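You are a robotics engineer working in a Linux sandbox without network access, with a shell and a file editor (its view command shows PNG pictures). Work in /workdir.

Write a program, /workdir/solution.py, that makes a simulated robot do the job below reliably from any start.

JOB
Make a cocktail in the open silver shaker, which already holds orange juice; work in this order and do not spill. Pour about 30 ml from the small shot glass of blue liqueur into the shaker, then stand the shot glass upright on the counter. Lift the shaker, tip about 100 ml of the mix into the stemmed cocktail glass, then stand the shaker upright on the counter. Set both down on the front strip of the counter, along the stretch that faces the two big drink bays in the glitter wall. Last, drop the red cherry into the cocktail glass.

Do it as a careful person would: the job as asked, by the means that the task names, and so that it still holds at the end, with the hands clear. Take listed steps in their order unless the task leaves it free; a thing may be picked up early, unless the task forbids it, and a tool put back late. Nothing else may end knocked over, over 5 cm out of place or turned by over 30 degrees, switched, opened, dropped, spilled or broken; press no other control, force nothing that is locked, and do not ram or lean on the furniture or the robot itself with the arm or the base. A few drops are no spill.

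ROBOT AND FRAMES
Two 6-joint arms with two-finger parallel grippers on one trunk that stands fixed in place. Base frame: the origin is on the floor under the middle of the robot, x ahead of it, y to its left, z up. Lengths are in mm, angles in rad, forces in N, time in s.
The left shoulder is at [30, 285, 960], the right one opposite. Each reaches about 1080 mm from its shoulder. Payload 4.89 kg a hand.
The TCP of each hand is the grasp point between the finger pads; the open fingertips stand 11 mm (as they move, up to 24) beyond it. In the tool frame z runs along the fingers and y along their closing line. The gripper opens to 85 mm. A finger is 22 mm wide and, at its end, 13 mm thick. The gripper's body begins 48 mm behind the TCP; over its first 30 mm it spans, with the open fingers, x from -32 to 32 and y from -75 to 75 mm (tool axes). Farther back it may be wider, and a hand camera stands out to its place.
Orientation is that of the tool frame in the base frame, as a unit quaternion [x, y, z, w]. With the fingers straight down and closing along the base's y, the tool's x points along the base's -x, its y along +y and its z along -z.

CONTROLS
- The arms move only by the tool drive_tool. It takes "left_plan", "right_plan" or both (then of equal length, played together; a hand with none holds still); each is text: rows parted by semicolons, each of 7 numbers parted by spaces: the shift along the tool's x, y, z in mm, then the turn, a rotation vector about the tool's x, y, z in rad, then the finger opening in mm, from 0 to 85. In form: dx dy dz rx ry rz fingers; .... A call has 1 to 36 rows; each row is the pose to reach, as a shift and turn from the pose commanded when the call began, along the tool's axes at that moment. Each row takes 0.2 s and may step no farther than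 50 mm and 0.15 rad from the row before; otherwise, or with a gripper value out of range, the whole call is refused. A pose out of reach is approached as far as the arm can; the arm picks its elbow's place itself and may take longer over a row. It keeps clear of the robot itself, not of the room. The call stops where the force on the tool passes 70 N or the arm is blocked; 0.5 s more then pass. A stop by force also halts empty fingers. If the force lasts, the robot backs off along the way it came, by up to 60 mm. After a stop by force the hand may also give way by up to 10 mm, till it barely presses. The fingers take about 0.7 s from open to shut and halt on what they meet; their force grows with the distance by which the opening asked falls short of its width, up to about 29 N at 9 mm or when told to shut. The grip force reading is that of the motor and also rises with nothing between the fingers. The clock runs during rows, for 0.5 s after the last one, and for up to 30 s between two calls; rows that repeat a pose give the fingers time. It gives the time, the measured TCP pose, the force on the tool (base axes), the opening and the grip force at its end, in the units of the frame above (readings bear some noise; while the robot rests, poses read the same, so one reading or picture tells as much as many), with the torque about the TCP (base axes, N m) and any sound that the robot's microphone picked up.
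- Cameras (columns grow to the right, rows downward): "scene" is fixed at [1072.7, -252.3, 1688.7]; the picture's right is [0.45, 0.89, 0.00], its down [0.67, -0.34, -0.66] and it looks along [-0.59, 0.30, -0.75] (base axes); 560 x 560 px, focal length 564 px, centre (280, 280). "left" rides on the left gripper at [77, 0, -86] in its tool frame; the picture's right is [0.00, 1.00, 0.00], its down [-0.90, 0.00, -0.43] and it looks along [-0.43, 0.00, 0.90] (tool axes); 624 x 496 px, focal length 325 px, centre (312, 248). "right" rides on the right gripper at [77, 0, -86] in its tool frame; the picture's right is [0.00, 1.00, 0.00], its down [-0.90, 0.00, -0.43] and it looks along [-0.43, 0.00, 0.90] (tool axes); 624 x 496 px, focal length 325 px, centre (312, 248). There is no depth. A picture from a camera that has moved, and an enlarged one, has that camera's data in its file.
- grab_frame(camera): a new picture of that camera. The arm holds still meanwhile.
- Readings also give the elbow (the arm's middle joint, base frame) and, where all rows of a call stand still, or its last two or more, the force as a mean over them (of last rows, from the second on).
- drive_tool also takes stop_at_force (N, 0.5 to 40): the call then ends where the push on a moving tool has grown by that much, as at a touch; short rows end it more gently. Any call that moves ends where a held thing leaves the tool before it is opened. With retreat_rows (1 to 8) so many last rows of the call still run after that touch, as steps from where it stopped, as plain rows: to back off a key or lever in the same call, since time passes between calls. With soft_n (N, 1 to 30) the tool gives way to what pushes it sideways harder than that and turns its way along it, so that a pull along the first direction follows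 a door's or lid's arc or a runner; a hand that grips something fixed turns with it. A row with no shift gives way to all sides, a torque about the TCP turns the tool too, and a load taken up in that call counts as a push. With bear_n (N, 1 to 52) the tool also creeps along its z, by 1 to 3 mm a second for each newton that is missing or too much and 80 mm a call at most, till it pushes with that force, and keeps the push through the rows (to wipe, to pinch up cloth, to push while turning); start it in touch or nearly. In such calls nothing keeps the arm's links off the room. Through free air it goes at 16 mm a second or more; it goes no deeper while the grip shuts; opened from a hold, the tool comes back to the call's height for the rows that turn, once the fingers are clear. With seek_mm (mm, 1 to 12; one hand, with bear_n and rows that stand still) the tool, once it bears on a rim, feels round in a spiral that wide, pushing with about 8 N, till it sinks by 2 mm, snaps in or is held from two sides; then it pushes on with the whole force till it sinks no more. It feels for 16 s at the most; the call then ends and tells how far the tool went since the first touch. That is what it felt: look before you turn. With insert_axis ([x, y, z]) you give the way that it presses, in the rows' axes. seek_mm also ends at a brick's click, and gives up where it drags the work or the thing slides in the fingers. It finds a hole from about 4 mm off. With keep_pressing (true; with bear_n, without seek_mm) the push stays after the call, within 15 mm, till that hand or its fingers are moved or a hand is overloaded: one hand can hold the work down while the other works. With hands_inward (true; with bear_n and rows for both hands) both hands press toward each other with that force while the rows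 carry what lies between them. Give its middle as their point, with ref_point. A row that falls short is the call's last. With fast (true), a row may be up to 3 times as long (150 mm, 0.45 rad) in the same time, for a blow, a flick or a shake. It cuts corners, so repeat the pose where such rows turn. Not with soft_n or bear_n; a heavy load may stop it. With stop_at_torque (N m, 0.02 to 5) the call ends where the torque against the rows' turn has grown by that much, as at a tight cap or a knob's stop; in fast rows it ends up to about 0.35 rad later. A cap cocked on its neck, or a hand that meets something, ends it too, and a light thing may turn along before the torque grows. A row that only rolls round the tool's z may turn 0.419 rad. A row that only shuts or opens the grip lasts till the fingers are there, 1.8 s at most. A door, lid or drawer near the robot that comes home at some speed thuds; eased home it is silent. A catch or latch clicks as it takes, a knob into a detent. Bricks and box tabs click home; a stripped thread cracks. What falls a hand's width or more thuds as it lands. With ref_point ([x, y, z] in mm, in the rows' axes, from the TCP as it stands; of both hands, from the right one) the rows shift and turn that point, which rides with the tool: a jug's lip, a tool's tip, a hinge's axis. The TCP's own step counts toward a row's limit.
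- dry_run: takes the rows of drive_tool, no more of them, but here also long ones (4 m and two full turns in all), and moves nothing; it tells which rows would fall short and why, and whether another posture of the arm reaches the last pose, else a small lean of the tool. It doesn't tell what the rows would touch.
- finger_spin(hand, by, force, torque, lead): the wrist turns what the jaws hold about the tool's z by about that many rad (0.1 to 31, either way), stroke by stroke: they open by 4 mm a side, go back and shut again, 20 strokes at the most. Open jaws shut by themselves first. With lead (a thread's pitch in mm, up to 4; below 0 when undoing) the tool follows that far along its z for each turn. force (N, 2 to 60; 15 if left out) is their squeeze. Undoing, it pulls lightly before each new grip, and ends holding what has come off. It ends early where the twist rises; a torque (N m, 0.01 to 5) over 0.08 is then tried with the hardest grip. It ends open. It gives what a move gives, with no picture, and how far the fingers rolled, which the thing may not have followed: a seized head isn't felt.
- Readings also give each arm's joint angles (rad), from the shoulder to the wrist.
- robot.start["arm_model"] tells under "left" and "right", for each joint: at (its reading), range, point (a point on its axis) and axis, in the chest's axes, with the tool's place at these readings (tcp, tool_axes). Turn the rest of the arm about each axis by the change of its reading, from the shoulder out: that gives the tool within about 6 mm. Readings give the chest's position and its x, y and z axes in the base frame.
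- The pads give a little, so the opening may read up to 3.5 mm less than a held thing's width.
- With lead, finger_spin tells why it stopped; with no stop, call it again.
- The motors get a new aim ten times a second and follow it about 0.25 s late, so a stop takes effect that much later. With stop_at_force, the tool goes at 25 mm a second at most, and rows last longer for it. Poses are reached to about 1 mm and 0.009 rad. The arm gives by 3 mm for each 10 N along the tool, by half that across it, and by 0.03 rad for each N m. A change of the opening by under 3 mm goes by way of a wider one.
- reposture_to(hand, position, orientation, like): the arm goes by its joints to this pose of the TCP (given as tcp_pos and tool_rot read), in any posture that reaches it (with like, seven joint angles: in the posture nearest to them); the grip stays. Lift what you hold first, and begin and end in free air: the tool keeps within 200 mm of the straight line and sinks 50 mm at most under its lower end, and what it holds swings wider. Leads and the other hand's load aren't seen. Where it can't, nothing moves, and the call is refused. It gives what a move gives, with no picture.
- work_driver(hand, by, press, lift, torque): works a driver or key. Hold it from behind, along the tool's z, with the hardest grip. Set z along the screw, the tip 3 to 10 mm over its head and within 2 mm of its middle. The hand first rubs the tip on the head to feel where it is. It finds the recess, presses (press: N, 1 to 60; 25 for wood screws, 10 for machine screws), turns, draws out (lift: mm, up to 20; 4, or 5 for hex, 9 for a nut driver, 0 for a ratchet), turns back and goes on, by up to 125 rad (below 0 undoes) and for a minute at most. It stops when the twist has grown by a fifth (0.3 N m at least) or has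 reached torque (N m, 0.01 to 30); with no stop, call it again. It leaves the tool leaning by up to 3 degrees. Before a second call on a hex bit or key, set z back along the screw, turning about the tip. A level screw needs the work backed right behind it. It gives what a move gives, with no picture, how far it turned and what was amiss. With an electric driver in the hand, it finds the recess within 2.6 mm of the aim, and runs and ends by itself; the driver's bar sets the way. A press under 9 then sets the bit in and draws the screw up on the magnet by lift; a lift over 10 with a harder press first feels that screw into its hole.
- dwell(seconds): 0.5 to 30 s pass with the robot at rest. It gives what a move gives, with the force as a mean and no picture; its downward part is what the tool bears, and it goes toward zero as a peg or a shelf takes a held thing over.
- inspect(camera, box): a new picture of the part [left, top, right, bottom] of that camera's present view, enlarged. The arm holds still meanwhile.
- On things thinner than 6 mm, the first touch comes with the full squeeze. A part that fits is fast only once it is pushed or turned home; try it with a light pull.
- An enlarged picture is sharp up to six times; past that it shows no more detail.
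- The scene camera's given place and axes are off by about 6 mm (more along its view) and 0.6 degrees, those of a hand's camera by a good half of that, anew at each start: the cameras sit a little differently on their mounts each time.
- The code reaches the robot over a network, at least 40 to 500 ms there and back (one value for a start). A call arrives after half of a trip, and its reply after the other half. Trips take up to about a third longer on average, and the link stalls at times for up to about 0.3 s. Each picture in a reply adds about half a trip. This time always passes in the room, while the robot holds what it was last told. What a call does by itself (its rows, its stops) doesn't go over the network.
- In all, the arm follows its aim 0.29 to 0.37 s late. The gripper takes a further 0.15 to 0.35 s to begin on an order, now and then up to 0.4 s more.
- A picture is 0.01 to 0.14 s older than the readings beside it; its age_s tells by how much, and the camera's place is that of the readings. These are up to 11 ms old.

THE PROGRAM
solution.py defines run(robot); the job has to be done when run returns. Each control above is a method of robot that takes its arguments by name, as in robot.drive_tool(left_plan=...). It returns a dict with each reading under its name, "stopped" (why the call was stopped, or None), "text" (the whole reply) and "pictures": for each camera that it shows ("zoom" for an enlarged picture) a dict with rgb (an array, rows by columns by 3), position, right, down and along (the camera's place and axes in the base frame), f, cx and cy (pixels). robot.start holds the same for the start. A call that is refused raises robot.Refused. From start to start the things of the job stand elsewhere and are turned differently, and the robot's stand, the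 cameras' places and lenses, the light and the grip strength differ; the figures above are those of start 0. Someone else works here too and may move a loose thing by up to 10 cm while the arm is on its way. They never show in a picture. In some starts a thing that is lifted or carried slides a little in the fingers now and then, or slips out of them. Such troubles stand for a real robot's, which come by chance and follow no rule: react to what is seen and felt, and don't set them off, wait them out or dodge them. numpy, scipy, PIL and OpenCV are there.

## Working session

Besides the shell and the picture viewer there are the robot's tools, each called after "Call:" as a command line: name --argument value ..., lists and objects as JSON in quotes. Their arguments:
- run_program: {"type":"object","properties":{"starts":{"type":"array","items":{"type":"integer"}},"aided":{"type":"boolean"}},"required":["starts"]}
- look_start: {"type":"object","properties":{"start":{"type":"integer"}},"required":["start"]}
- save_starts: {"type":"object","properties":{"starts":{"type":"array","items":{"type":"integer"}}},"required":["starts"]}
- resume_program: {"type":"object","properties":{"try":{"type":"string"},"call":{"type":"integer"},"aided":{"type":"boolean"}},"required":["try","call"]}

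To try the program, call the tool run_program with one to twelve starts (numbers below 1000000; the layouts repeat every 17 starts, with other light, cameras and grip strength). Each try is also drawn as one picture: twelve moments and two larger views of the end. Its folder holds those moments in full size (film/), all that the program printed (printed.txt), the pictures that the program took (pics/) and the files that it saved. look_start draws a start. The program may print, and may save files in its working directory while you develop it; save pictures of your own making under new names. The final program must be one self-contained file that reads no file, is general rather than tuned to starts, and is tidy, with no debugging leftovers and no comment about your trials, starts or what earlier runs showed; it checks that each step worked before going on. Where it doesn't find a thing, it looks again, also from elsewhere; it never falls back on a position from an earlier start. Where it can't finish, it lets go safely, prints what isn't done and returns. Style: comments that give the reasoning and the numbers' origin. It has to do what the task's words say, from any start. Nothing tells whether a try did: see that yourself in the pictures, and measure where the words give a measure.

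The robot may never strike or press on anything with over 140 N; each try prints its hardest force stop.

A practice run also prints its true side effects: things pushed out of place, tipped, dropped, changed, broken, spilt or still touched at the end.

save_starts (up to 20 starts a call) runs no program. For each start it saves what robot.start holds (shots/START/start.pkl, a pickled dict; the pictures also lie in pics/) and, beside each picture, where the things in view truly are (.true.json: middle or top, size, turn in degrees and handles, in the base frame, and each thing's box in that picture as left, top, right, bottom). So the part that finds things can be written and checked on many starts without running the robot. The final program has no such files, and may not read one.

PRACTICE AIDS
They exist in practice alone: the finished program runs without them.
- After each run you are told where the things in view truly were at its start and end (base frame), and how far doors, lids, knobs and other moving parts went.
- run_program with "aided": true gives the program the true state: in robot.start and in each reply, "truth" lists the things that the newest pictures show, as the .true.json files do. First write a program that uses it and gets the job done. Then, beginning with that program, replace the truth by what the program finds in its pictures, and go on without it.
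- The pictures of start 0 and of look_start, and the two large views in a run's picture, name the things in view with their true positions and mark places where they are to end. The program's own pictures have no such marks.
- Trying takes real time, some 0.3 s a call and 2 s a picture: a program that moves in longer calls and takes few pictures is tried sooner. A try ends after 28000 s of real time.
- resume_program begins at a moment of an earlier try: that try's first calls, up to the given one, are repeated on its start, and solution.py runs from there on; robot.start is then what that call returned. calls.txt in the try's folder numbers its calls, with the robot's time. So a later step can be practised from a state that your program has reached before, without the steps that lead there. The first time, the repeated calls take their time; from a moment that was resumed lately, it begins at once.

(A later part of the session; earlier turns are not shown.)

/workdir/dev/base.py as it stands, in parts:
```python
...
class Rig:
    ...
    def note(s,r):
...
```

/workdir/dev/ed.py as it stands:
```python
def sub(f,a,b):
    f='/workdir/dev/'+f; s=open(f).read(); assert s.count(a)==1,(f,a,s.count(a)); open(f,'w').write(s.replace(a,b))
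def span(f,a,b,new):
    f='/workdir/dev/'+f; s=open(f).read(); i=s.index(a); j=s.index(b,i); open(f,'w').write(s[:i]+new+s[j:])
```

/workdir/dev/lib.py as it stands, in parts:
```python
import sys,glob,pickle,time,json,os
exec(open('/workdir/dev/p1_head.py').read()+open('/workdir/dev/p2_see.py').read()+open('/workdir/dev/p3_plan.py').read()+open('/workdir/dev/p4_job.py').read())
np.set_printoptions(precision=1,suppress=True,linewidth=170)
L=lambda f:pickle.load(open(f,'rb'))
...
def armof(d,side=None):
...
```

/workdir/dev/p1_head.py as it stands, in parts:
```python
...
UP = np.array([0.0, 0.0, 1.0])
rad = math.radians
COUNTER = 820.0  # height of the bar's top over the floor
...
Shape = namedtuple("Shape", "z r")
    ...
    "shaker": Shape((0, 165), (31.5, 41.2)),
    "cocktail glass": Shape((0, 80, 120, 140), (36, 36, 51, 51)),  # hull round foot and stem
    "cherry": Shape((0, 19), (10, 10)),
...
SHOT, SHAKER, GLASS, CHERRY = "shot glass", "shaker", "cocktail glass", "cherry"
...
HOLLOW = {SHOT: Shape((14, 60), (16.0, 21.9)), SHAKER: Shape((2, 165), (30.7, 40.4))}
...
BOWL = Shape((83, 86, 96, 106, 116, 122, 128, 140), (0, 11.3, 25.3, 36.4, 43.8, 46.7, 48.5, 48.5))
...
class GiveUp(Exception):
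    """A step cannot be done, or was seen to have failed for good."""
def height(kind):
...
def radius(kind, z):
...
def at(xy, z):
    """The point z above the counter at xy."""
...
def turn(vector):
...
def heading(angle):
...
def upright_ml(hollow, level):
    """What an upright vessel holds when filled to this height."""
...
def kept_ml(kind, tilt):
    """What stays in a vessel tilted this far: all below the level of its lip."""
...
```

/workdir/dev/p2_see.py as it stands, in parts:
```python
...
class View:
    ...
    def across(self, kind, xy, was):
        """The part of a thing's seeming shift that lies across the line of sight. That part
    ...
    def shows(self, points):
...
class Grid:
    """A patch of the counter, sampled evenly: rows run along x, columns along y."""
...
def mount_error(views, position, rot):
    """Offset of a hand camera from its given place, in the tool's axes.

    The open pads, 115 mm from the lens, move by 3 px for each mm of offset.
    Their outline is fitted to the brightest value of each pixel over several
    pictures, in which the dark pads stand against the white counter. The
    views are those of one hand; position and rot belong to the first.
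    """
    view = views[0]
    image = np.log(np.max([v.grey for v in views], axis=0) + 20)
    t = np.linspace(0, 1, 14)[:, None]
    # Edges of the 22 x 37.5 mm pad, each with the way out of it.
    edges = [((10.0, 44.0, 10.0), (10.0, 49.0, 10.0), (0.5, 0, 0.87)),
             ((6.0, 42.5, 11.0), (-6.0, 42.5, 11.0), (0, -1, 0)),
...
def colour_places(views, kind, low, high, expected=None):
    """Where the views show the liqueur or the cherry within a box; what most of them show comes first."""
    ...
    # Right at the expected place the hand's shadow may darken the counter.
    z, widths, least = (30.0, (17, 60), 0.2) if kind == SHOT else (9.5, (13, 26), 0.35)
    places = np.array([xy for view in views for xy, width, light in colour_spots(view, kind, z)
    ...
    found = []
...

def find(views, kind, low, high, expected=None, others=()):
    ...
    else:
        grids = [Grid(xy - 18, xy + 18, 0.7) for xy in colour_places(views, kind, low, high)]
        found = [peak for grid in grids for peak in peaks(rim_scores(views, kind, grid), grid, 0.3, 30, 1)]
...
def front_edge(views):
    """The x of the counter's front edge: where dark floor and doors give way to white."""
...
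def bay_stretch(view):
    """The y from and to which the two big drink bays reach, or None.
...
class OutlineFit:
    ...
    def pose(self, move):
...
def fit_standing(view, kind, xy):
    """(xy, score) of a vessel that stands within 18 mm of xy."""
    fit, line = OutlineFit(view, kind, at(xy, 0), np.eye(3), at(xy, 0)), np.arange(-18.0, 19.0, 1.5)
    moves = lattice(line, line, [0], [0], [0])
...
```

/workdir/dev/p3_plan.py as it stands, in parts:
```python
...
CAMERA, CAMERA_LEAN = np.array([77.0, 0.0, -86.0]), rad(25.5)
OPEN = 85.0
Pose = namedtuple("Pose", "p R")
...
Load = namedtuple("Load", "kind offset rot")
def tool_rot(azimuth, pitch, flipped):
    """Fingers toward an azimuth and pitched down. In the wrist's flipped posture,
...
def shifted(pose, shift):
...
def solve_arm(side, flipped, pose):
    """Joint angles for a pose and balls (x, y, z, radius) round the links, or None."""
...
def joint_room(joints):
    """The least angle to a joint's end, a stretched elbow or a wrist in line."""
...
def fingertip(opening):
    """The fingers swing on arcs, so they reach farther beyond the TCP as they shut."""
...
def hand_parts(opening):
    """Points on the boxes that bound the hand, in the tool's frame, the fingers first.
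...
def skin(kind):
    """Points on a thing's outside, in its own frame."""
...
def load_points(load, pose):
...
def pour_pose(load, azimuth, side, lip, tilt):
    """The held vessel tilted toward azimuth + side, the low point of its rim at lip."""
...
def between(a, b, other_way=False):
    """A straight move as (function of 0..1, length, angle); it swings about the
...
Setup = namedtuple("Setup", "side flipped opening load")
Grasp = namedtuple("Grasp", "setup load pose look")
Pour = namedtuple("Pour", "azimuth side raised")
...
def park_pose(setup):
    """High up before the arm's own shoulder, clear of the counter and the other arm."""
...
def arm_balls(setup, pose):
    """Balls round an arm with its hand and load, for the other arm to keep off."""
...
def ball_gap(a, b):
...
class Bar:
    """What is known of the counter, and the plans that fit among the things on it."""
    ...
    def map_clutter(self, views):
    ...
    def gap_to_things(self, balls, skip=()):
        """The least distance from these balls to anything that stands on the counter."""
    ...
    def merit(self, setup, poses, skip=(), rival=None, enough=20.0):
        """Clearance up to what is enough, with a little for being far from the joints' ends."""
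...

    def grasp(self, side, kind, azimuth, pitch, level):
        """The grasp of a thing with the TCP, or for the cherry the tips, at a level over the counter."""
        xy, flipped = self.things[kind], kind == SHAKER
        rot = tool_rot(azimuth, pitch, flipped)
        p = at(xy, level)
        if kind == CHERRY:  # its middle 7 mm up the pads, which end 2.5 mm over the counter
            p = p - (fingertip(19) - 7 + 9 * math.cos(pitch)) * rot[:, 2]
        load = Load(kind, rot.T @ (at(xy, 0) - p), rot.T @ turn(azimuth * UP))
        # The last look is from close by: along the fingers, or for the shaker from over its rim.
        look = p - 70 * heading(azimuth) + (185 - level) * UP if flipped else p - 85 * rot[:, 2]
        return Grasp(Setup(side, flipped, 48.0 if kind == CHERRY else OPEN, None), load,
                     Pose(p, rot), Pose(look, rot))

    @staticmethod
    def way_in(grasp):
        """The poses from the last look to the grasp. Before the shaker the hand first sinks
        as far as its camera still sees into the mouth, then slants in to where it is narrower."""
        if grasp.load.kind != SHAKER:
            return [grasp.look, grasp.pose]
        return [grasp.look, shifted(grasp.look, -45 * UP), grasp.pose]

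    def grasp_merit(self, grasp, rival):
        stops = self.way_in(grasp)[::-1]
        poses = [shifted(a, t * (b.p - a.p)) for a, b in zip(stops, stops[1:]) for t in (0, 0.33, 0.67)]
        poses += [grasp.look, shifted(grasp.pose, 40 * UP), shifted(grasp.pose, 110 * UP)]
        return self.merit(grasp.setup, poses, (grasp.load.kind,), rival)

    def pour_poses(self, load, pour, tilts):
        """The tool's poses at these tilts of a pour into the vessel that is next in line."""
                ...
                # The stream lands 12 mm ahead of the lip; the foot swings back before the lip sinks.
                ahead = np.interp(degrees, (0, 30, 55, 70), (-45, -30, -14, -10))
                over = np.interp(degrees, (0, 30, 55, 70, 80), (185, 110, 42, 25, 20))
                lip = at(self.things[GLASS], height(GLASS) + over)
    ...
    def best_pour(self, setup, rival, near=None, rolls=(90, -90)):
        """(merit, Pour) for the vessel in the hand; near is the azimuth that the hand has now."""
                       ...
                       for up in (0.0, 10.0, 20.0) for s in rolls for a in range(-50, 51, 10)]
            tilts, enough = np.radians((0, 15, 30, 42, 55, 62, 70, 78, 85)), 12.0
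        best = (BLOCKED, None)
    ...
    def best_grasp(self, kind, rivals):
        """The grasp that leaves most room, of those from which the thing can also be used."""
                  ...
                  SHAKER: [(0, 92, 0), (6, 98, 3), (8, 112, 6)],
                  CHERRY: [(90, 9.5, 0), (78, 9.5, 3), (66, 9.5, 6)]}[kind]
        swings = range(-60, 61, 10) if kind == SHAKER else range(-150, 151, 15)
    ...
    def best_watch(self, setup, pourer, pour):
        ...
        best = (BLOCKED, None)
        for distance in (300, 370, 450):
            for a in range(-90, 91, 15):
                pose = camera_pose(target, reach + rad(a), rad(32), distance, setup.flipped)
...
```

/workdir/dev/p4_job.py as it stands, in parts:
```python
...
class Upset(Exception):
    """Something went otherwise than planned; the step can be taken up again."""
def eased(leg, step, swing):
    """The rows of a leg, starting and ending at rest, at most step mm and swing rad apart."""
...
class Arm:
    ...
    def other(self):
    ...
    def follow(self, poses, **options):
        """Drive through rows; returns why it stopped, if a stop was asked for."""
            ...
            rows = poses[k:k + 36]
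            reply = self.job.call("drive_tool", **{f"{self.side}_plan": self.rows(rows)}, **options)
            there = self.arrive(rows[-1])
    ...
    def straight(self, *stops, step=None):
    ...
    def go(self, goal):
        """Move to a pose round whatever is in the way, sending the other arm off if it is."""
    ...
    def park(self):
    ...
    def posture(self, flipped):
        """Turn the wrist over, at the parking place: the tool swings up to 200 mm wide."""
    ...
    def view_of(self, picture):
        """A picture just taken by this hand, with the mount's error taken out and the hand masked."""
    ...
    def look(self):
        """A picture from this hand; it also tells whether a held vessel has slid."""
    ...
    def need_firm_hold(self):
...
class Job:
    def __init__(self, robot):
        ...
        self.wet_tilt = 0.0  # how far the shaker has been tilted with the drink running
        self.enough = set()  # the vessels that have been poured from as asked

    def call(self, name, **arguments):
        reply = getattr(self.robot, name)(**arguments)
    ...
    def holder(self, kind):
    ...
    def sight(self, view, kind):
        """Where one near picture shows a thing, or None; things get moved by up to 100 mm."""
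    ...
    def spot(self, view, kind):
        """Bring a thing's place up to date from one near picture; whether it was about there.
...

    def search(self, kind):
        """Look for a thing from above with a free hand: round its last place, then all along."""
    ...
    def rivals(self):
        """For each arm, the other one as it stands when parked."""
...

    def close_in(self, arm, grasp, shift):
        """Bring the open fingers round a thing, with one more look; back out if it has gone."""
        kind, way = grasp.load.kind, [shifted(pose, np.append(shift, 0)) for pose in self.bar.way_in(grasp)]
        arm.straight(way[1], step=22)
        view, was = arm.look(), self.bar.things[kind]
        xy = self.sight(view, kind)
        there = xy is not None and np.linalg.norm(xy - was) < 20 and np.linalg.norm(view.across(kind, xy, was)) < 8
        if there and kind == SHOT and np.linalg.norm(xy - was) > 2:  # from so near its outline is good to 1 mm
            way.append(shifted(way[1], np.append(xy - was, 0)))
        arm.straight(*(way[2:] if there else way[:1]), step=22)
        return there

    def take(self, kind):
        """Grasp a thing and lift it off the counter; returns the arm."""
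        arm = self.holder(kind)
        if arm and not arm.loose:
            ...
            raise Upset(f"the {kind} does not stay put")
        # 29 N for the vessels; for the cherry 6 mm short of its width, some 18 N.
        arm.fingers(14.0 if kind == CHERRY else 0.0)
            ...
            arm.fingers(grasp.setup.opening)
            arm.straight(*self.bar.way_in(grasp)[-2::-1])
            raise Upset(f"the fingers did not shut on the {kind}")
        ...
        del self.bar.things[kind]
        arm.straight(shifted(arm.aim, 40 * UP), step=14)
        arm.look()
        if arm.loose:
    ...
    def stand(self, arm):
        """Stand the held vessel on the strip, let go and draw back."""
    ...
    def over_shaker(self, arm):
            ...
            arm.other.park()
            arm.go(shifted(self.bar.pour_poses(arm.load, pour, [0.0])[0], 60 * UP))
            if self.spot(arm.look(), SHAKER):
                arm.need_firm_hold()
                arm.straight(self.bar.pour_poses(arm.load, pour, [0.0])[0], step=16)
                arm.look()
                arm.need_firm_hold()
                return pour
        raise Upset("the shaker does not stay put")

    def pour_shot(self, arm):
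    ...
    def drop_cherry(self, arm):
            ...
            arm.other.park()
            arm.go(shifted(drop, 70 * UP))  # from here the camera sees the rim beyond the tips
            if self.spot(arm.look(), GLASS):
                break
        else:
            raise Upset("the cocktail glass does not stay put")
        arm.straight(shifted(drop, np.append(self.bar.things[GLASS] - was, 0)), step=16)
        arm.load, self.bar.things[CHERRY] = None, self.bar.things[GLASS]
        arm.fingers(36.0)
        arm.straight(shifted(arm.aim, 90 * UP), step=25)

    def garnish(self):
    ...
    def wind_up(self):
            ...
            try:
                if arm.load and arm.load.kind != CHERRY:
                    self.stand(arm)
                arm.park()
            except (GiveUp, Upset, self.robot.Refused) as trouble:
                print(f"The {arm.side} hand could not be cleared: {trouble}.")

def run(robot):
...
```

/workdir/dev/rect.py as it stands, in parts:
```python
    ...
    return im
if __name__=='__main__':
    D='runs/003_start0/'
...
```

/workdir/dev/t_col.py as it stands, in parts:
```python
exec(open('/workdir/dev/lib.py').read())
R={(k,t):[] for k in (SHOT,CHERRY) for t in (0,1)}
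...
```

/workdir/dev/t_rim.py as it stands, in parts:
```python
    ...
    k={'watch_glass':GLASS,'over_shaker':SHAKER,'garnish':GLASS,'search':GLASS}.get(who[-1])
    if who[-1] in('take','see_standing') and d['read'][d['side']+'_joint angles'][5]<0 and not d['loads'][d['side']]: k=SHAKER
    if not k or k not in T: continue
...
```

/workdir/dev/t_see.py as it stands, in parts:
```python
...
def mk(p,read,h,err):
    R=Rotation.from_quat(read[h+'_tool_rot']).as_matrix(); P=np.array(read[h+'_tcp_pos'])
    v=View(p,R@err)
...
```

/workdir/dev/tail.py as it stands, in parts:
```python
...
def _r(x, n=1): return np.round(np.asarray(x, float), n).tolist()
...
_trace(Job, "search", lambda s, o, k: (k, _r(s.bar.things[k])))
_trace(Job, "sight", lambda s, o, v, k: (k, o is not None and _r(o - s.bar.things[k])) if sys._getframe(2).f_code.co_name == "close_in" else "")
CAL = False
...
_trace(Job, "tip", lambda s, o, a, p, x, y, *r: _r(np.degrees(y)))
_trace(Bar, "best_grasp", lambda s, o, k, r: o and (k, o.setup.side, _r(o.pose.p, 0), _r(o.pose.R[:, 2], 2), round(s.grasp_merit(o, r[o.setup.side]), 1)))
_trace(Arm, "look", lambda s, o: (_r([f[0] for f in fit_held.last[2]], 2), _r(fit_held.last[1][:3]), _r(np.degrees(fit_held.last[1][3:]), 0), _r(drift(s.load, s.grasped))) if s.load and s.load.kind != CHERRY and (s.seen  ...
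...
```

```bash
cd /workdir && python3 - <<'E'
exec(open('/workdir/dev/ed.py').read())
sub('p2_see.py','(30.0, (17, 60), 0.2)','(36.0, (17, 60), 0.2)')
sub('p2_see.py','Grid(xy - 18, xy + 18, 0.7)','Grid(xy - 24, xy + 24, 0.7)')
sub('p2_see.py','stands within 18 mm of xy','stands within 24 mm of xy')
sub('p2_see.py','np.arange(-18.0, 19.0, 1.5)','np.arange(-24.0, 25.0, 1.5)')
sub('p4_job.py','''        self.enough = set()  # the vessels that have been poured from as asked
''','''        self.enough = set()  # the vessels that have been poured from as asked
        self.missed = {}  # kind -> the place at which a very near look did not show it
''')
sub('p4_job.py','''    def search(self, kind):''','''    def still_there(self, arm, kind):
        """A last look from very near: the thing's place, or None if it has gone from there.

        The hand hides and shades much of it. So if a look from farther off has meanwhile
        shown it at the same place, missing it once more counts for nothing.
        """
        view, was = arm.look(), self.bar.things[kind]
        xy = self.sight(view, kind)
        if xy is not None and np.linalg.norm(xy - was) < 20 and np.linalg.norm(view.across(kind, xy, was)) < 8:
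            return xy
        if kind in self.missed and np.linalg.norm(self.missed.pop(kind) - was) < 10:
            return was
        self.missed[kind], self.bar.things[kind] = was, was if xy is None else xy
        return None

    def search(self, kind):''')
span('p4_job.py','    def close_in(','    def take(','''    def close_in(self, arm, grasp, shift):
        """Bring the open fingers round a thing, with one more look; back out if it has gone."""
        kind, way = grasp.load.kind, [shifted(pose, np.append(shift, 0)) for pose in self.bar.way_in(grasp)]
        arm.straight(way[1], step=22)
        xy = self.still_there(arm, kind)
        if xy is None:
            arm.straight(way[0], step=22)
            return False
        off = np.append(xy - self.bar.things[kind], 0)
        if kind == SHOT and np.linalg.norm(off) > 2:  # from so near its outline is good to 1 mm
            way.append(shifted(way[1], off))
        arm.straight(*way[2:], step=22)
        return True

''')
span('p4_job.py','''            arm.go(shifted(self.bar.pour_poses(arm.load, pour, [0.0])[0], 60 * UP))''','''        raise Upset("the shaker does not stay put")''','''            arm.go(shifted(self.bar.pour_poses(arm.load, pour, [0.0])[0], 60 * UP))
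            if not self.spot(arm.look(), SHAKER):
                continue
            arm.need_firm_hold()
            arm.straight(self.bar.pour_poses(arm.load, pour, [0.0])[0], step=16)
            if self.still_there(arm, SHAKER) is not None and not arm.loose:
                return pour
            arm.straight(shifted(arm.aim, 60 * UP), step=16)
''')
span('p4_job.py','''            arm.go(shifted(drop, 70 * UP))''','''        arm.load, self.bar.things[CHERRY] = None''','''            arm.go(shifted(drop, 70 * UP))  # from here the camera sees the rim beyond the tips
            if not self.spot(arm.look(), GLASS):
                continue
            arm.straight(shifted(drop, np.append(self.bar.things[GLASS] - was, 0)), step=16)
            if self.still_there(arm, GLASS) is not None:
                break
            arm.straight(shifted(arm.aim, 70 * UP), step=16)
        else:
            raise Upset("the cocktail glass does not stay put")
''')
sub('p4_job.py','''                if arm.load and arm.load.kind != CHERRY:
                    self.stand(arm)''','''                if arm.load:
                    self.stand(arm)''')
sub('tail.py','== "close_in" else','== "still_there" else')
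E
cat > dev/sim.py <<'E'
"""Kinematic dry run of the job's logic on surveyed layouts, with things moved at random."""
exec(open('/workdir/dev/lib.py').read())
import copy,io,contextlib
RUN={0:'011_start0',1:'012_start1',2:'011_start2',3:'013_start3',4:'011_start4',6:'012_start6',7:'013_start7',9:'013_start9'}
RUN.update({k:f'014_start{k}' for k in (5,8,10,11,12,13,14,15)})
if glob.glob('/workdir/runs/*_start16'): RUN[16]=os.path.basename(sorted(glob.glob('/workdir/runs/*_start16'))[-1])
def layout(n):
    c=f'/tmp/lay{n}.pkl'
    if os.path.exists(c): b=Bar.__new__(Bar); b.__dict__=L(c); b.grid=Grid(b.low,b.high,2.0); return b
    D=[L(f) for f in sorted(glob.glob(f'/workdir/runs/{RUN[n]}/v*.pkl'))[:12]]; S=[d for d in D if 'survey' in d['who']][:6]; m=D[-1]['mounts']
    st=L(f'/workdir/shots/{n}/start.pkl'); views=[]
    for side in ('left','right'): views.append(armof(dict(read=st,mounts=m,loads={side:None}),side).view_of(st['pictures'][side]))
    for d in S: d['mounts']=m; views.append(armof(d).view_of(d['pic']))
    wall=views.pop(); b=Bar(front_edge(views),bay_stretch(wall))
    for k in (SHOT,SHAKER,GLASS,CHERRY): b.things[k]=find(views,k,b.low,b.high)
    b.map_clutter(views); pickle.dump({k:v for k,v in b.__dict__.items() if k!='grid'},open(c,'wb')); return b
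class Fake:
    class Refused(Exception): pass
    def __init__(s,bar,rng,mover,dist):
        s.true=copy.copy(bar); s.true.things=dict(bar.things); s.rng=rng; s.mover=mover; s.dist=dist; s.note=[]; s.calls=0
        s.pose={k:park_pose(Setup(k,False,85,None)) for k in('left','right')}; s.flip=dict(left=False,right=False); s.w=dict(left=85.,right=85.); s.held=dict(left=None,right=None)
        s.ml={SHOT:42.,SHAKER:160.,GLASS:0.}; s.worst=(99,''); s.start=s.read(); s.start['pictures']={k:dict(f=325,cx=312,cy=248,rgb=np.zeros((496,624,3))) for k in s.pose}
    def read(s,stopped=None):
        r={'stopped':stopped}; s.calls+=1
        for k,p in s.pose.items():
            r[k+'_tcp_pos']=p.p; r[k+'_tool_rot']=Rotation.from_matrix(p.R).as_quat(); r[k+'_gripper_width']=s.w[k]; r[k+'_joint angles']=[0]*5+[-1 if s.flip[k] else 1,0]
        return r
    def setup(s,k): return Setup(k,s.flip[k],s.w[k],s.held[k])
    def move_thing(s,k):
        kind=s.mover; xy=s.true.things.pop(kind); s.mover=None
        for _ in range(200):
            new=xy+s.rng.uniform(40,100)*heading(s.rng.uniform(0,7))[:2]
            pts=np.column_stack([at(new,0)+skin(kind),np.zeros(len(skin(kind)))])
            if new[0]>s.true.edge+25+radius(kind,0) and s.true.gap_to_things(pts)>12 and min(ball_gap(pts,arm_balls(s.setup(a),s.pose[a])) for a in s.pose)>15: xy=new; break
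        s.true.things[kind]=xy; s.note.append(f'{kind[:4]}->{xy.round().astype(int).tolist()}')
    def drive_tool(s,stop_at_force=None,**plans):
        (key,plan),=plans.items(); k=key[:-5]; p0=s.pose[k]; o='left' if k=='right' else 'right'; prev=np.zeros(6)
        for row in plan.split(';'):
            v=np.array(row.split(),float)
            if np.linalg.norm(v[:3]-prev[:3])>50 or np.linalg.norm(Rotation.from_matrix(turn(prev[3:6]).T@turn(v[3:6])).as_rotvec())>.15: s.note.append('STEP')
            prev=v; pose=Pose(p0.p+p0.R@v[:3],p0.R@turn(v[3:6])); sol=solve_arm(k,s.flip[k],pose)
            if sol is None or joint_room(sol[0])<-0.12: s.note.append('REACH'); return s.read()
            s.pose[k]=pose; h=s.held[k]
            if v[6]<s.w[k]-1 and not h:
                s.w[k]=v[6]
                for kind,xy in list(s.true.things.items()):
                    if v[6]<20 and np.linalg.norm(xy-pose.p[:2])<(14 if kind!=CHERRY else 20) and pose.p[2]<COUNTER+height(kind)+15:
                        az=math.atan2(*(pose.R@s.job.arms[k].grasp_rot)[1::-1,0]) if 0 else 0
                        s.held[k]=Load(kind,pose.R.T@(at(xy,0)-pose.p),pose.R.T); del s.true.things[kind]; s.w[k]={SHOT:47.5,SHAKER:2*radius(SHAKER,pose.p[2]-COUNTER),CHERRY:20.5}[kind]; break
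            elif v[6]>s.w[k]+1:
                s.w[k]=v[6]
                if h:
                    xy=(pose.p+pose.R@h.offset)[:2]; s.held[k]=None
                    if h.kind==CHERRY and np.linalg.norm(xy-s.true.things[GLASS])<35: s.done=True
                    else: s.true.things[h.kind]=xy
            h=s.held[k]
            if h and h.kind!=CHERRY:
                up=(pose.R@h.rot)[:,2]; t=math.acos(min(1,up[2])); to=SHAKER if h.kind==SHOT else GLASS
                if t>.05 and kept_ml(h.kind,t)<s.ml[h.kind]:
                    d=s.ml[h.kind]-kept_ml(h.kind,t); s.ml[h.kind]-=d; s.ml[to]+=d; pts=load_points(h,pose)[-16:]; lip=pts[pts[:,2].argmin()]
                    if np.linalg.norm(lip[:2]-s.true.things[to])>30 and 'SPILL' not in s.note: s.note.append('SPILL')
            if s.mover in s.true.things and np.linalg.norm(pose.p-at(s.true.things[s.mover],height(s.mover)/2))<s.dist: s.move_thing(k)
            pts=pose.p+np.vstack(hand_parts(round(s.w[k])))@pose.R.T
            if h: pts=np.vstack([pts,load_points(h,pose)])
            balls=np.vstack([np.column_stack([pts,0*pts[:,0]]),sol[1][5:]])
            g=min((s.true.gap_to_things(balls),'things'),(ball_gap(arm_balls(s.setup(k),pose),arm_balls(s.setup(o),s.pose[o]))-20,'arm'))
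            if g[0]<s.worst[0]:
                f=sys._getframe(); who=[]
                while f and f.f_code.co_name!='attempt': who.append(f.f_code.co_name); f=f.f_back
                s.worst=(round(g[0],1),g[1],'/'.join(w for w in who[::-1] if w not in('follow','travel','call','drive_tool','<lambda>','serve')))
            if stop_at_force and h and (pose.p+pose.R@h.offset)[2]<=COUNTER+.1: return s.read('touch')
        return s.read()
    def reposture_to(s,hand,position,orientation,like):
        s.pose[hand]=Pose(np.array(position),Rotation.from_quat(orientation).as_matrix()); s.flip[hand]=like[5]<0; return s.read()
    def pic(s,k):
        p,R=s.pose[k]; c,n=math.cos(CAMERA_LEAN),math.sin(CAMERA_LEAN)
        return dict(rgb=np.full((124,156,3),200.),position=p+R@CAMERA,right=R[:,1],down=R@[-c,0,-n],along=R@[-n,0,c],f=81,cx=78,cy=62)
    def grab_frame(s,camera): return dict(pictures={camera:s.pic(camera)})
    def inspect(s,camera,box): return dict(pictures={'zoom':s.pic(camera)})
def trial(n,seed):
    global find,fit_held,shot_level,bowl_level
    rng=np.random.default_rng(seed*100+n); bar=layout(n)
    R=Fake(bar,rng,[None,SHOT,SHAKER,GLASS,CHERRY][seed and 1+(seed-1)%4],rng.choice([90,110,150,250])); R.done=False
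    if R.mover==GLASS: R.dist+=60
    keep=find,fit_held,shot_level,bowl_level
    def find(views,kind,low,high,expected=None,others=()):
        xy=R.true.things.get(kind)
        if xy is None or not(np.all(xy>low) and np.all(xy<high)): return None
        ring=np.array([[at(xy,height(kind))+radius(kind,999)*heading(a) for a in range(6)]])
        return xy+rng.normal(0,.5,2) if any(v.shows(ring).mean()>.45 for v in views) else None
    fit_held=lambda v,k,foot,rot,p:(foot,rot)
    inv=lambda H,ml:float(np.interp(ml,[upright_ml(H,z) for z in np.linspace(H.z[0],H.z[-1],40)],np.linspace(H.z[0],H.z[-1],40)))
    shot_level=lambda *a:inv(HOLLOW[SHOT],R.ml[SHOT]); bowl_level=lambda *a:inv(BOWL,R.ml[GLASS]) if R.ml[GLASS]>10 else None
    def survey(j): j.bar=bar
    Job.survey=survey; out=io.StringIO(); t=time.process_time()
    try:
        with contextlib.redirect_stdout(out): run(R)
    finally: find,fit_held,shot_level,bowl_level=keep
    txt=out.getvalue().strip().split('\n')[:-1]
    ok=R.done and R.worst[0]>0 and not {'SPILL','REACH','STEP'}&set(R.note) and not any('Not' in l or 'could not' in l for l in txt)
    return ok,f"L{n} s{seed} {'ok' if ok else 'BAD'} d{R.dist} {R.note[:4]} {R.worst} calls {R.calls} cpu {time.process_time()-t:.0f} {sorted(set(txt))}"
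if __name__=='__main__':
    from multiprocessing import Pool
    jobs=[(n,s) for s in eval(sys.argv[2]) for n in (eval(sys.argv[1]) or sorted(RUN))]
    for n in {n for n,_ in jobs}: layout(n)
    cv2.setNumThreads(1)
    with Pool(2) as P: res=P.starmap(trial,jobs,1)
    for ok,l in res:
        if not ok or os.environ.get('V'): print(l[:330])
    print(sum(r[0] for r in res),'of',len(res))
E
time OMP_NUM_THREADS=1 V=1 python3 dev/sim.py "[]" "[0]"
```

```text
L0 s0 BAD d250 [] (-14.7, 'things', 'garnish/drop_cherry/straight') calls 50 cpu 5 []
L1 s0 BAD d110 [] (-11.5, 'things', 'garnish/drop_cherry/straight') calls 53 cpu 5 []
L2 s0 BAD d250 [] (-11.5, 'things', 'garnish/drop_cherry/straight') calls 51 cpu 5 []
L3 s0 BAD d250 [] (-13.4, 'things', 'garnish/drop_cherry/straight') calls 50 cpu 4 []
L4 s0 BAD d150 [] (-11.5, 'things', 'garnish/drop_cherry/straight') calls 50 cpu 5 []
L5 s0 BAD d150 [] (-11.5, 'things', 'garnish/drop_cherry/straight') calls 50 cpu 4 []
L6 s0 BAD d110 [] (-11.5, 'things', 'garnish/drop_cherry/straight') calls 53 cpu 5 []
L7 s0 BAD d250 [] (-13.4, 'things', 'garnish/drop_cherry/straight') calls 53 cpu 5 []
L8 s0 BAD d150 [] (-13.3, 'things', 'garnish/drop_cherry/straight') calls 50 cpu 5 []
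L9 s0 BAD d110 [] (-13.3, 'things', 'garnish/drop_cherry/straight') calls 55 cpu 5 []
L10 s0 BAD d250 [] (-11.5, 'things', 'garnish/drop_cherry/straight') calls 52 cpu 5 []
L11 s0 BAD d90 [] (-11.5, 'things', 'garnish/drop_cherry/straight') calls 50 cpu 5 []
L12 s0 BAD d150 [] (-11.5, 'things', 'garnish/drop_cherry/straight') calls 50 cpu 5 []
L13 s0 BAD d250 [] (-14.8, 'things', 'garnish/drop_cherry/straight') calls 50 cpu 5 []
L14 s0 BAD d90 [] (-11.5, 'things', 'garnish/drop_cherry/straight') calls 50 cpu 5 []
L15 s0 BAD d250 [] (-11.5, 'things', 'garnish/drop_cherry/straight') calls 50 cpu 4 []
0 of 16
real	1m19.863s
user	1m55.065s
sys	0m4.534s
```

```bash
cd /workdir && python3 - <<'E'
exec(open('/workdir/dev/ed.py').read())
sub('sim.py',"g=min((s.true.gap_to_things(balls),'things')","g=min((s.true.gap_to_things(balls,(GLASS,) if s.w[k]<40 and np.linalg.norm(pose.p[:2]-s.true.things[GLASS])<20 else ()),'things')")
E
time OMP_NUM_THREADS=1 V=1 python3 dev/sim.py "[]" "[0]"; time OMP_NUM_THREADS=1 python3 dev/sim.py "[]" "range(1,5)"
```

```text
L0 s0 ok d250 [] (0.3, 'things', 'pour_drink/tip') calls 50 cpu 5 []
L1 s0 ok d110 [] (0.2, 'things', 'pour_drink/tip') calls 53 cpu 4 []
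L2 s0 ok d250 [] (0.7, 'things', 'pour_drink/tip') calls 51 cpu 4 []
L3 s0 ok d250 [] (0.7, 'things', 'pour_drink/tip') calls 50 cpu 3 []
L4 s0 BAD d150 [] (-0.4, 'things', 'pour_drink/tip') calls 50 cpu 4 []
L5 s0 ok d150 [] (0.4, 'things', 'pour_drink/tip') calls 50 cpu 3 []
L6 s0 BAD d110 [] (-0.4, 'things', 'pour_drink/tip') calls 53 cpu 4 []
L7 s0 ok d250 [] (0.8, 'things', 'pour_drink/tip') calls 53 cpu 5 []
L8 s0 ok d150 [] (0.4, 'things', 'pour_drink/tip') calls 50 cpu 4 []
L9 s0 ok d110 [] (0.5, 'things', 'pour_drink/tip') calls 55 cpu 4 []
L10 s0 ok d250 [] (0.7, 'things', 'pour_drink/tip') calls 52 cpu 4 []
L11 s0 ok d90 [] (0.8, 'things', 'pour_drink/tip') calls 50 cpu 4 []
L12 s0 ok d150 [] (0.6, 'things', 'pour_drink/tip') calls 50 cpu 5 []
L13 s0 ok d250 [] (0.3, 'things', 'pour_drink/tip') calls 50 cpu 4 []
L14 s0 ok d90 [] (0.2, 'things', 'pour_drink/tip') calls 50 cpu 4 []
L15 s0 ok d250 [] (0.6, 'things', 'pour_drink/tip') calls 50 cpu 4 []
14 of 16
L2 s1 BAD d110 ['shot->[728, 126]'] (-0.3, 'things', 'pour_drink/tip') calls 52 cpu 5 []
L3 s1 BAD d150 ['shot->[645, 352]'] (-0.1, 'things', 'pour_drink/tip') calls 51 cpu 4 []
L5 s1 BAD d110 ['shot->[719, 178]'] (-0.2, 'things', 'pour_drink/tip') calls 54 cpu 5 []
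L8 s1 BAD d90 ['shot->[764, 280]'] (-0.3, 'things', 'pour_drink/tip') calls 51 cpu 5 []
L9 s1 BAD d150 ['shot->[665, 141]'] (-0.3, 'things', 'pour_drink/tip') calls 56 cpu 4 []
L11 s1 BAD d110 ['shot->[719, 488]'] (-0.1, 'things', 'pour_drink/tip') calls 51 cpu 3 []
L13 s1 BAD d110 ['shot->[719, 326]'] (-0.1, 'things', 'pour_drink/tip') calls 52 cpu 5 []
L15 s1 BAD d150 ['shot->[656, 200]'] (-0.0, 'things', 'pour_drink/tip') calls 51 cpu 4 []
L2 s2 BAD d90 ['shak->[601, 92]'] (-6.6, 'things', 'take/close_in/straight') calls 57 cpu 10 ['Trying again: the fingers did not shut on the shaker.']
L3 s2 BAD d110 ['shak->[942, 76]'] (6.1, 'things', 'pour_shot/tip') calls 22 cpu 4 ['Not done, because no hand can get at the shaker: pouring the drink and standing the shaker; dropping in the cherry.']
L4 s2 BAD d150 ['shak->[646, 107]'] (-0.0, 'things', 'pour_drink/tip') calls 53 cpu 4 []
L5 s2 BAD d150 ['shak->[811, -19]'] (4.5, 'things', 'take/close_in/straight') calls 33 cpu 5 ['Not done, because it went wrong five times: pouring the drink and standing the shaker; dropping in the cherry.', 'Trying again: no free way for the left arm.']
L7 s2 BAD d90 ['shak->[650, 49]'] (-25.5, 'things', 'take/close_in/straight') calls 60 cpu 10 ['Trying again: the fingers did not shut on the shaker.']
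L11 s2 BAD d90 ['shak->[847, 29]'] (-15.8, 'things', 'take/fingers') calls 57 cpu 8 ['Trying again: the fingers did not shut on the shaker.']
L12 s2 BAD d90 ['shak->[755, 49]'] (-18.4, 'things', 'take/close_in/straight') calls 57 cpu 11 ['Trying again: the fingers did not shut on the shaker.']
L13 s2 BAD d90 ['shak->[660, 55]'] (-0.6, 'things', 'take/close_in/straight') calls 56 cpu 12 ['Trying again: the fingers did not shut on the shaker.']
L14 s2 BAD d90 ['shak->[884, 83]'] (-8.9, 'things', 'take/fingers') calls 56 cpu 14 ['Trying again: the fingers did not shut on the shaker.']
L15 s2 BAD d250 ['shak->[785, 359]'] (-0.3, 'things', 'pour_drink/tip') calls 51 cpu 5 []
L0 s3 BAD d150 ['cock->[697, -156]'] (0.6, 'things', 'pour_drink/tip') calls 47 cpu 6 ['Not done, because no hand can get at the cherry: dropping in the cherry.', 'Trying again: the pour had to be broken off.']
L2 s3 BAD d310 ['cock->[722, -51]'] (-0.2, 'things', 'pour_drink/tip') calls 54 cpu 5 []
L5 s3 BAD d170 ['cock->[700, -432]'] (4.7, 'things', 'take/close_in/straight') calls 35 cpu 3 ['Not done, because there is no room to pour from the shaker and watch it: pouring the drink and standing the shaker; dropping in the cherry.', 'Trying again: the pour had to be broken off.']
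L7 s3 BAD d310 ['cock->[673, -234]'] (-1.2, 'things', 'garnish/take/fingers') calls 54 cpu 5 []
L11 s3 BAD d170 ['cock->[688, -156]'] (-0.2, 'things', 'pour_drink/tip') calls 51 cpu 4 []
L13 s3 BAD d170 ['cock->[705, -88]'] (-0.3, 'things', 'pour_drink/tip') calls 52 cpu 5 ['Trying again: the pour had to be broken off.']
L1 s4 BAD d110 ['cher->[637, -197]'] (0.3, 'things', 'pour_drink/tip') calls 46 cpu 4 ['Not done, because no hand can get at the cherry: dropping in the cherry.']
L3 s4 BAD d150 ['cher->[783, -272]'] (0.2, 'things', 'pour_drink/tip') calls 46 cpu 4 ['Not done, because it went wrong five times: dropping in the cherry.', 'The right hand could not be cleared: no free way for the right arm.', 'Trying again: no free way for the right arm.']
L9 s4 BAD d90 ['cher->[809, -38]'] (-1.3, 'things', 'garnish/take/close_in/straight') calls 58 cpu 5 []
L10 s4 BAD d110 ['cher->[834, -298]'] (-3.3, 'things', 'garnish/take/close_in/straight') calls 51 cpu 5 ['Not done, because it went wrong five times: dropping in the cherry.', 'The right hand could not be cleared: no free way for the right arm.', 'Trying again: no free way for the right arm.']
L12 s4 BAD d250 ['cher->[823, -187]'] (1.0, 'things', 'pour_drink/tip') calls 55 cpu 5 ['Not done, because it went wrong five times: dropping in the cherry.', 'Trying again: no free way for the right arm.']
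L13 s4 BAD d110 ['cher->[671, -102]'] (1.0, 'things', 'pour_drink/tip') calls 43 cpu 5 ['Not done, because no hand can get at the cherry: dropping in the cherry.']
34 of 64
real	0m33.372s
user	1m5.356s
sys	0m0.151s

real	2m53.386s
user	5m42.677s
sys	0m0.525s
```

```bash
cd /workdir && cat > dev/t_x.py <<'E'
__name__='x'
exec(open('/workdir/dev/sim.py').read())
b=layout(4); g=b.grasp('left',SHAKER,0.,0.,92); b.things.pop(SHAKER); st=g.setup._replace(load=g.load,opening=74)
m,pour=b.best_pour(st,None); print(m,pour)
for t in range(0,86,5):
    p=b.pour_poses(g.load,pour,[rad(t)])[0]; z=lambda P:np.column_stack([P,0*P[:,0]])
    print(t,round(b.gap_to_things(z(load_points(g.load,p))),1),[round(b.gap_to_things(z(p.p+q@p.R.T))) for q in hand_parts(74)[:8]],end='; ')
E
python3 dev/t_x.py; grep -c . runs/014_start12/log.txt; grep -E "HELD|#" runs/014_start12/log.txt | sed -n '12,40p' | cut -c1-150 | grep -E "HELD|plan|look"
```

```text
1.7099862576402387 Pour(azimuth=-0.5089146990948172, side=1.5707963267948966, raised=0.0)
0 20.3 [45, 45, 45, 45, 45, 45, 45, 45]; 5 17.9 [45, 45, 45, 45, 45, 45, 45, 45]; 10 27.2 [45, 45, 45, 45, 45, 45, 45, 45]; 15 34.2 [45, 45, 45, 45, 45, 45, 45, 45]; 20 39.2 [45, 45, 45, 45, 45, 39, 45, 42]; 25 42.1 [45, 44, 45, 39, 45, 28, 45, 30]; 30 43.0 [45, 35, 45, 31, 45, 19, 45, 20]; 35 40.9 [45, 28, 45, 24, 45, 15, 45, 14]; 40 37.1 [45, 24, 45, 21, 45, 12, 45, 10]; 45 32.0 [45, 19, 45, 16, 45, 10, 45, 6]; 50 24.4 [45, 12, 45, 9, 45, 0, 45, 6]; 55 17.6 [45, 9, 45, 6, 45, 2, 45, 8]; 60 16.2 [45, 11, 45, 8, 45, 4, 45, 12]; 65 14.2 [45, 13, 45, 11, 45, 7, 45, 15]; 70 12.3 [45, 14, 45, 12, 45, 9, 45, 19]; 75 13.8 [45, 17, 45, 15, 45, 12, 45, 22]; 80 15.3 [45, 19, 45, 17, 45, 15, 45, 24]; 85 19.1 [45, 21, 45, 19, 45, 18, 45, 26]; 125
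   # plan_drink ([15.0, 90.0], 0.0) cpu 0.6
85 171.8 [753] grab_ r run/wind_up/stand/new/look [782.0, 150.0, 959.0] 73.2    HELD shaker err [2.2, -0.6, 1.6] tilt 5 vs 0
   # look ([0.25, 0.38, 0.39], [4.4, -1.6, 3.4], [2.0, 0.0], 6.9) cpu 0.9
```

```bash
cd /workdir && cat > dev/t_x.py <<'E'
__name__='x'
exec(open('/workdir/dev/sim.py').read())
b=layout(4); g=b.grasp('left',SHAKER,0.,0.,92); b.things={GLASS:b.things[GLASS]}; b.others=[]; b.flat=[]
z=lambda P:np.column_stack([P,0*P[:,0]]); H=np.vstack(hand_parts(74))
for T,A,O in [((0,30,55,70,80),(-45,-30,-14,-10,-10),(185,110,42,25,20)),((0,30,55,70,80),(-45,-34,-22,-14,-10),(190,120,56,29,21)),((0,30,55,70,80),(-45,-32,-16,-12,-10),(190,125,62,30,21))]:
  r=[]
  for t in range(0,86,5):
    way=heading(math.pi/2); p=pour_pose(g.load,0.,math.pi/2,at(b.things[GLASS],140+np.interp(t,T,O))+np.interp(t,T,A)*way,rad(t))
    r.append(round(b.gap_to_things(z(np.vstack([load_points(g.load,p),p.p+H@p.R.T])))))
  print(r)
print([(t,round(kept_ml(SHAKER,rad(t)))) for t in (55,62,67,71.5,76,80)])
E
python3 dev/t_x.py
```

```text
[20, 18, 27, 34, 39, 28, 19, 14, 10, 6, 0, 2, 4, 7, 9, 12, 15, 18]
[25, 22, 29, 38, 45, 37, 30, 23, 21, 18, 12, 9, 10, 11, 13, 14, 15, 18]
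[25, 22, 29, 38, 45, 41, 33, 26, 21, 18, 13, 9, 6, 9, 11, 13, 15, 18]
[(55, 389), (62, 319), (67, 251), (71.5, 179), (76, 109), (80, 55)]
```

```bash
cd /workdir && python3 - <<'E'
exec(open('/workdir/dev/ed.py').read())
sub('p3_plan.py','''                ahead = np.interp(degrees, (0, 30, 55, 70), (-45, -30, -14, -10))
                over = np.interp(degrees, (0, 30, 55, 70, 80), (185, 110, 42, 25, 20))''','''                # On this path the lower finger passes the rim by 12 mm.
                ahead = np.interp(degrees, (0, 30, 55, 70, 80), (-45, -34, -24, -15, -10))
                over = np.interp(degrees, (0, 30, 55, 70, 80), (190, 120, 60, 31, 22))''')
sub('p3_plan.py','np.radians((0, 15, 30, 42, 55, 62, 70, 78, 85))','np.radians((0, 15, 30, 42, 50, 56, 62, 70, 78, 85))')
sub('p3_plan.py','for distance in (300, 370, 450):\n','for distance in (300, 370, 450, 550, 680):\n            if -0.03 * (distance - 300) < best[0]:\n                break\n')
span('p3_plan.py','    def grasp(self','    def pour_poses','''    def grasp(self, side, kind, azimuth, pitch, level):
        """The grasp of a thing with the TCP, or for the cherry the tips, at a level over the counter."""
        xy, flipped = self.things[kind], kind == SHAKER
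        rot = tool_rot(azimuth, pitch, flipped)
        p, z = at(xy, level), rot[:, 2]
        if kind == CHERRY:  # the tips reach past its middle, their lowest corner 2.5 mm over the counter
            past = 7 + 4 * math.cos(pitch)
            p = p - (fingertip(19) - past) * z + (past * math.sin(pitch) + 11 * math.cos(pitch) - 7) * UP
        load = Load(kind, rot.T @ (at(xy, 0) - p), rot.T @ turn(azimuth * UP))
        # The hand stops twice on its way in: for a wide look, and where its tips are just clear.
        if kind == SHAKER:  # the camera must stay over the rim to judge how far off that is
            stops = [at(xy, 185) - 70 * heading(azimuth), at(xy, 135) - 58 * heading(azimuth)]
        else:
            stops = [p - 85 * z, p - (52 if kind == SHOT else 30) * z]
        # The cherry may lie under the cocktail glass's bowl, so it leaves the way the hand came.
        lift = -45 * z if kind == CHERRY else 40 * UP
        return Grasp(Setup(side, flipped, 48.0 if kind == CHERRY else OPEN, None), load,
                     [Pose(stop, rot) for stop in (*stops, p)], lift)

    def grasp_merit(self, grasp, rival):
        look, near, hold = grasp.way
        poses = [hold, shifted(hold, (near.p - hold.p) / 2), near, look]
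        poses += [shifted(hold, share * grasp.lift) for share in (1, 2.7)]
        return self.merit(grasp.setup, poses, (grasp.load.kind,), rival)

''')
sub('p3_plan.py','Grasp = namedtuple("Grasp", "setup load pose look")','# A grasp: the poses on the way in, the last being the hold, and the first move with the thing.\nGrasp = namedtuple("Grasp", "setup load way lift")')
sub('p3_plan.py','CHERRY: [(90, 9.5, 0), (78, 9.5, 3), (66, 9.5, 6)]}','CHERRY: [(90, 9.5, 0), (78, 9.5, 3), (66, 9.5, 6), (54, 9.5, 9), (45, 9.5, 12)]}')
sub('p1_head.py','Shape((0, 80, 120, 140), (36, 36, 51, 51)),  # hull round foot and stem','Shape((0, 14, 35, 60, 115, 140), (36, 36, 22, 22, 51, 51)),  # a hull round the stem')
span('p4_job.py','    def close_in(','        # 29 N for the vessels','''    def close_in(self, arm, kind, way):
        """Bring the open fingers round a thing, looking again on the way; back out if it has gone.

        The last leg ends at a touch. It takes 1.2 N to tip the shaker.
        """
        look, near, hold = way
        arm.straight(near, step=22)
        xy = self.still_there(arm, kind)
        if xy is not None:
            if arm.follow(eased(between(near, hold), 8, 0.1), stop_at_force=1.2 if kind == SHAKER else 2.5):
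                xy = None
            elif kind != SHAKER:  # from level with its rim the shaker's place cannot be told
                xy = self.still_there(arm, kind)
        if xy is None:
            arm.straight(near, look, step=22)
            return False
        off = np.append(xy - self.bar.things[kind], 0)
        if kind == SHOT and np.linalg.norm(off) > 2:  # from so near its outline is good to 1 mm
            arm.straight(shifted(hold, off), step=14)
        return True

    def take(self, kind):
        """Grasp a thing and lift it off the counter; returns the arm."""
        arm = self.holder(kind)
        if arm and not arm.loose:
            return arm
        if arm:
            self.stand(arm)
        for needed in (kind, SHAKER if kind == SHOT else GLASS):
            if needed not in self.bar.things:
                self.search(needed)
        for _ in range(5):
            grasp, was = self.bar.best_grasp(kind, self.rivals()), self.bar.things[kind]
            if grasp is None:
                raise GiveUp(f"no hand can get at the {kind}")
            arm = self.arms[grasp.setup.side]
            arm.other.park()
            arm.asked = grasp.setup.opening
            arm.posture(grasp.setup.flipped)
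            arm.go(grasp.way[0])
            if self.spot(arm.look(), kind):
                way = [shifted(pose, np.append(self.bar.things[kind] - was, 0)) for pose in grasp.way]
                if self.close_in(arm, kind, way):
                    break
        else:
            raise Upset(f"the {kind} does not stay put")
''')
sub('p4_job.py','arm.straight(*self.bar.way_in(grasp)[-2::-1])','arm.straight(way[1], way[0], step=22)')
sub('p4_job.py','arm.straight(shifted(arm.aim, 40 * UP), step=14)\n        arm.look()','arm.straight(shifted(arm.aim, grasp.lift), step=14)\n        arm.look()')
sub('tail.py','_r(o.pose.p, 0), _r(o.pose.R[:, 2], 2)','_r(o.way[2].p, 0), _r(o.way[2].R[:, 2], 2)')
sub('sim.py','s.true.gap_to_things(pts)>12','s.true.gap_to_things(pts)>20')
sub('sim.py',"            if stop_at_force and h and","            if stop_at_force and not h and g[0]<-1: s.worst=w0; s.note.append('touch'); s.pose[k]=last; return s.read('touch')\n            if stop_at_force and h and")
sub('sim.py',"            s.pose[k]=pose; h=s.held[k]","            last=s.pose[k]; w0=s.worst; s.pose[k]=pose; h=s.held[k]")
E
time OMP_NUM_THREADS=1 python3 dev/sim.py "[]" "range(0,9)" | sed 's/pouring the drink and standing the shaker; dropping in the cherry//; s/Trying again: //g; s/Not done, because//'
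```

```text
L9 s3 BAD d210 ['cock->[763, -390]'] (-12.6, 'things', 'pour_drink/tip') calls 61 cpu 3 ['the pour had to be broken off.']
L10 s3 BAD d150 ['cock->[750, -275]', 'SPILL'] (1.0, 'things', 'pour_shot/tip') calls 58 cpu 3 ['the pour had to be broken off.']
L13 s3 BAD d170 ['cock->[640, -110]'] (4.2, 'things', 'take/close_in') calls 49 cpu 6 [' it went wrong five times: dropping in the cherry.', 'no free way for the left arm.', 'the pour had to be broken off.']
L0 s7 BAD d150 ['cock->[723, -111]', 'SPILL'] (4.1, 'things', 'take/close_in') calls 59 cpu 3 ['the pour had to be broken off.']
L2 s7 BAD d150 ['cock->[646, -136]', 'SPILL'] (4.4, 'things', 'take/close_in') calls 59 cpu 4 ['the pour had to be broken off.']
L4 s7 BAD d210 ['cock->[701, -2]'] (-4.1, 'things', 'pour_drink/tip') calls 59 cpu 3 ['the pour had to be broken off.']
L5 s7 BAD d150 ['cock->[715, -416]', 'SPILL'] (4.3, 'things', 'take/close_in') calls 41 cpu 2 [' there is no room to pour from the shaker and watch it: .', 'the pour had to be broken off.']
L7 s7 BAD d170 ['cock->[690, -236]', 'touch', 'touch', 'touch'] (-3.8, 'things', 'garnish/take/close_in/straight') calls 135 cpu 11 [' it went wrong five times: dropping in the cherry.', 'the cherry does not stay put.', 'the pour had to be broken off.']
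L9 s7 BAD d310 ['cock->[693, -310]'] (4.4, 'things', 'take/close_in') calls 32 cpu 3 [' it went wrong five times: .', 'no free way back for the right arm.']
L12 s7 BAD d150 ['cock->[801, -129]'] (-11.3, 'things', 'garnish/drop_cherry/straight') calls 55 cpu 3 []
L13 s7 BAD d170 ['cock->[641, -93]'] (4.4, 'things', 'take/close_in') calls 48 cpu 6 [' it went wrong five times: dropping in the cherry.', 'no free way for the left arm.', 'the pour had to be broken off.']
L0 s8 BAD d90 ['cher->[803, -146]', 'touch', 'touch', 'touch'] (1.8, 'things', 'garnish/take/close_in') calls 119 cpu 8 [' it went wrong five times: dropping in the cherry.', 'the cherry does not stay put.']
132 of 144
real	2m52.899s
user	5m40.845s
sys	0m0.907s
```

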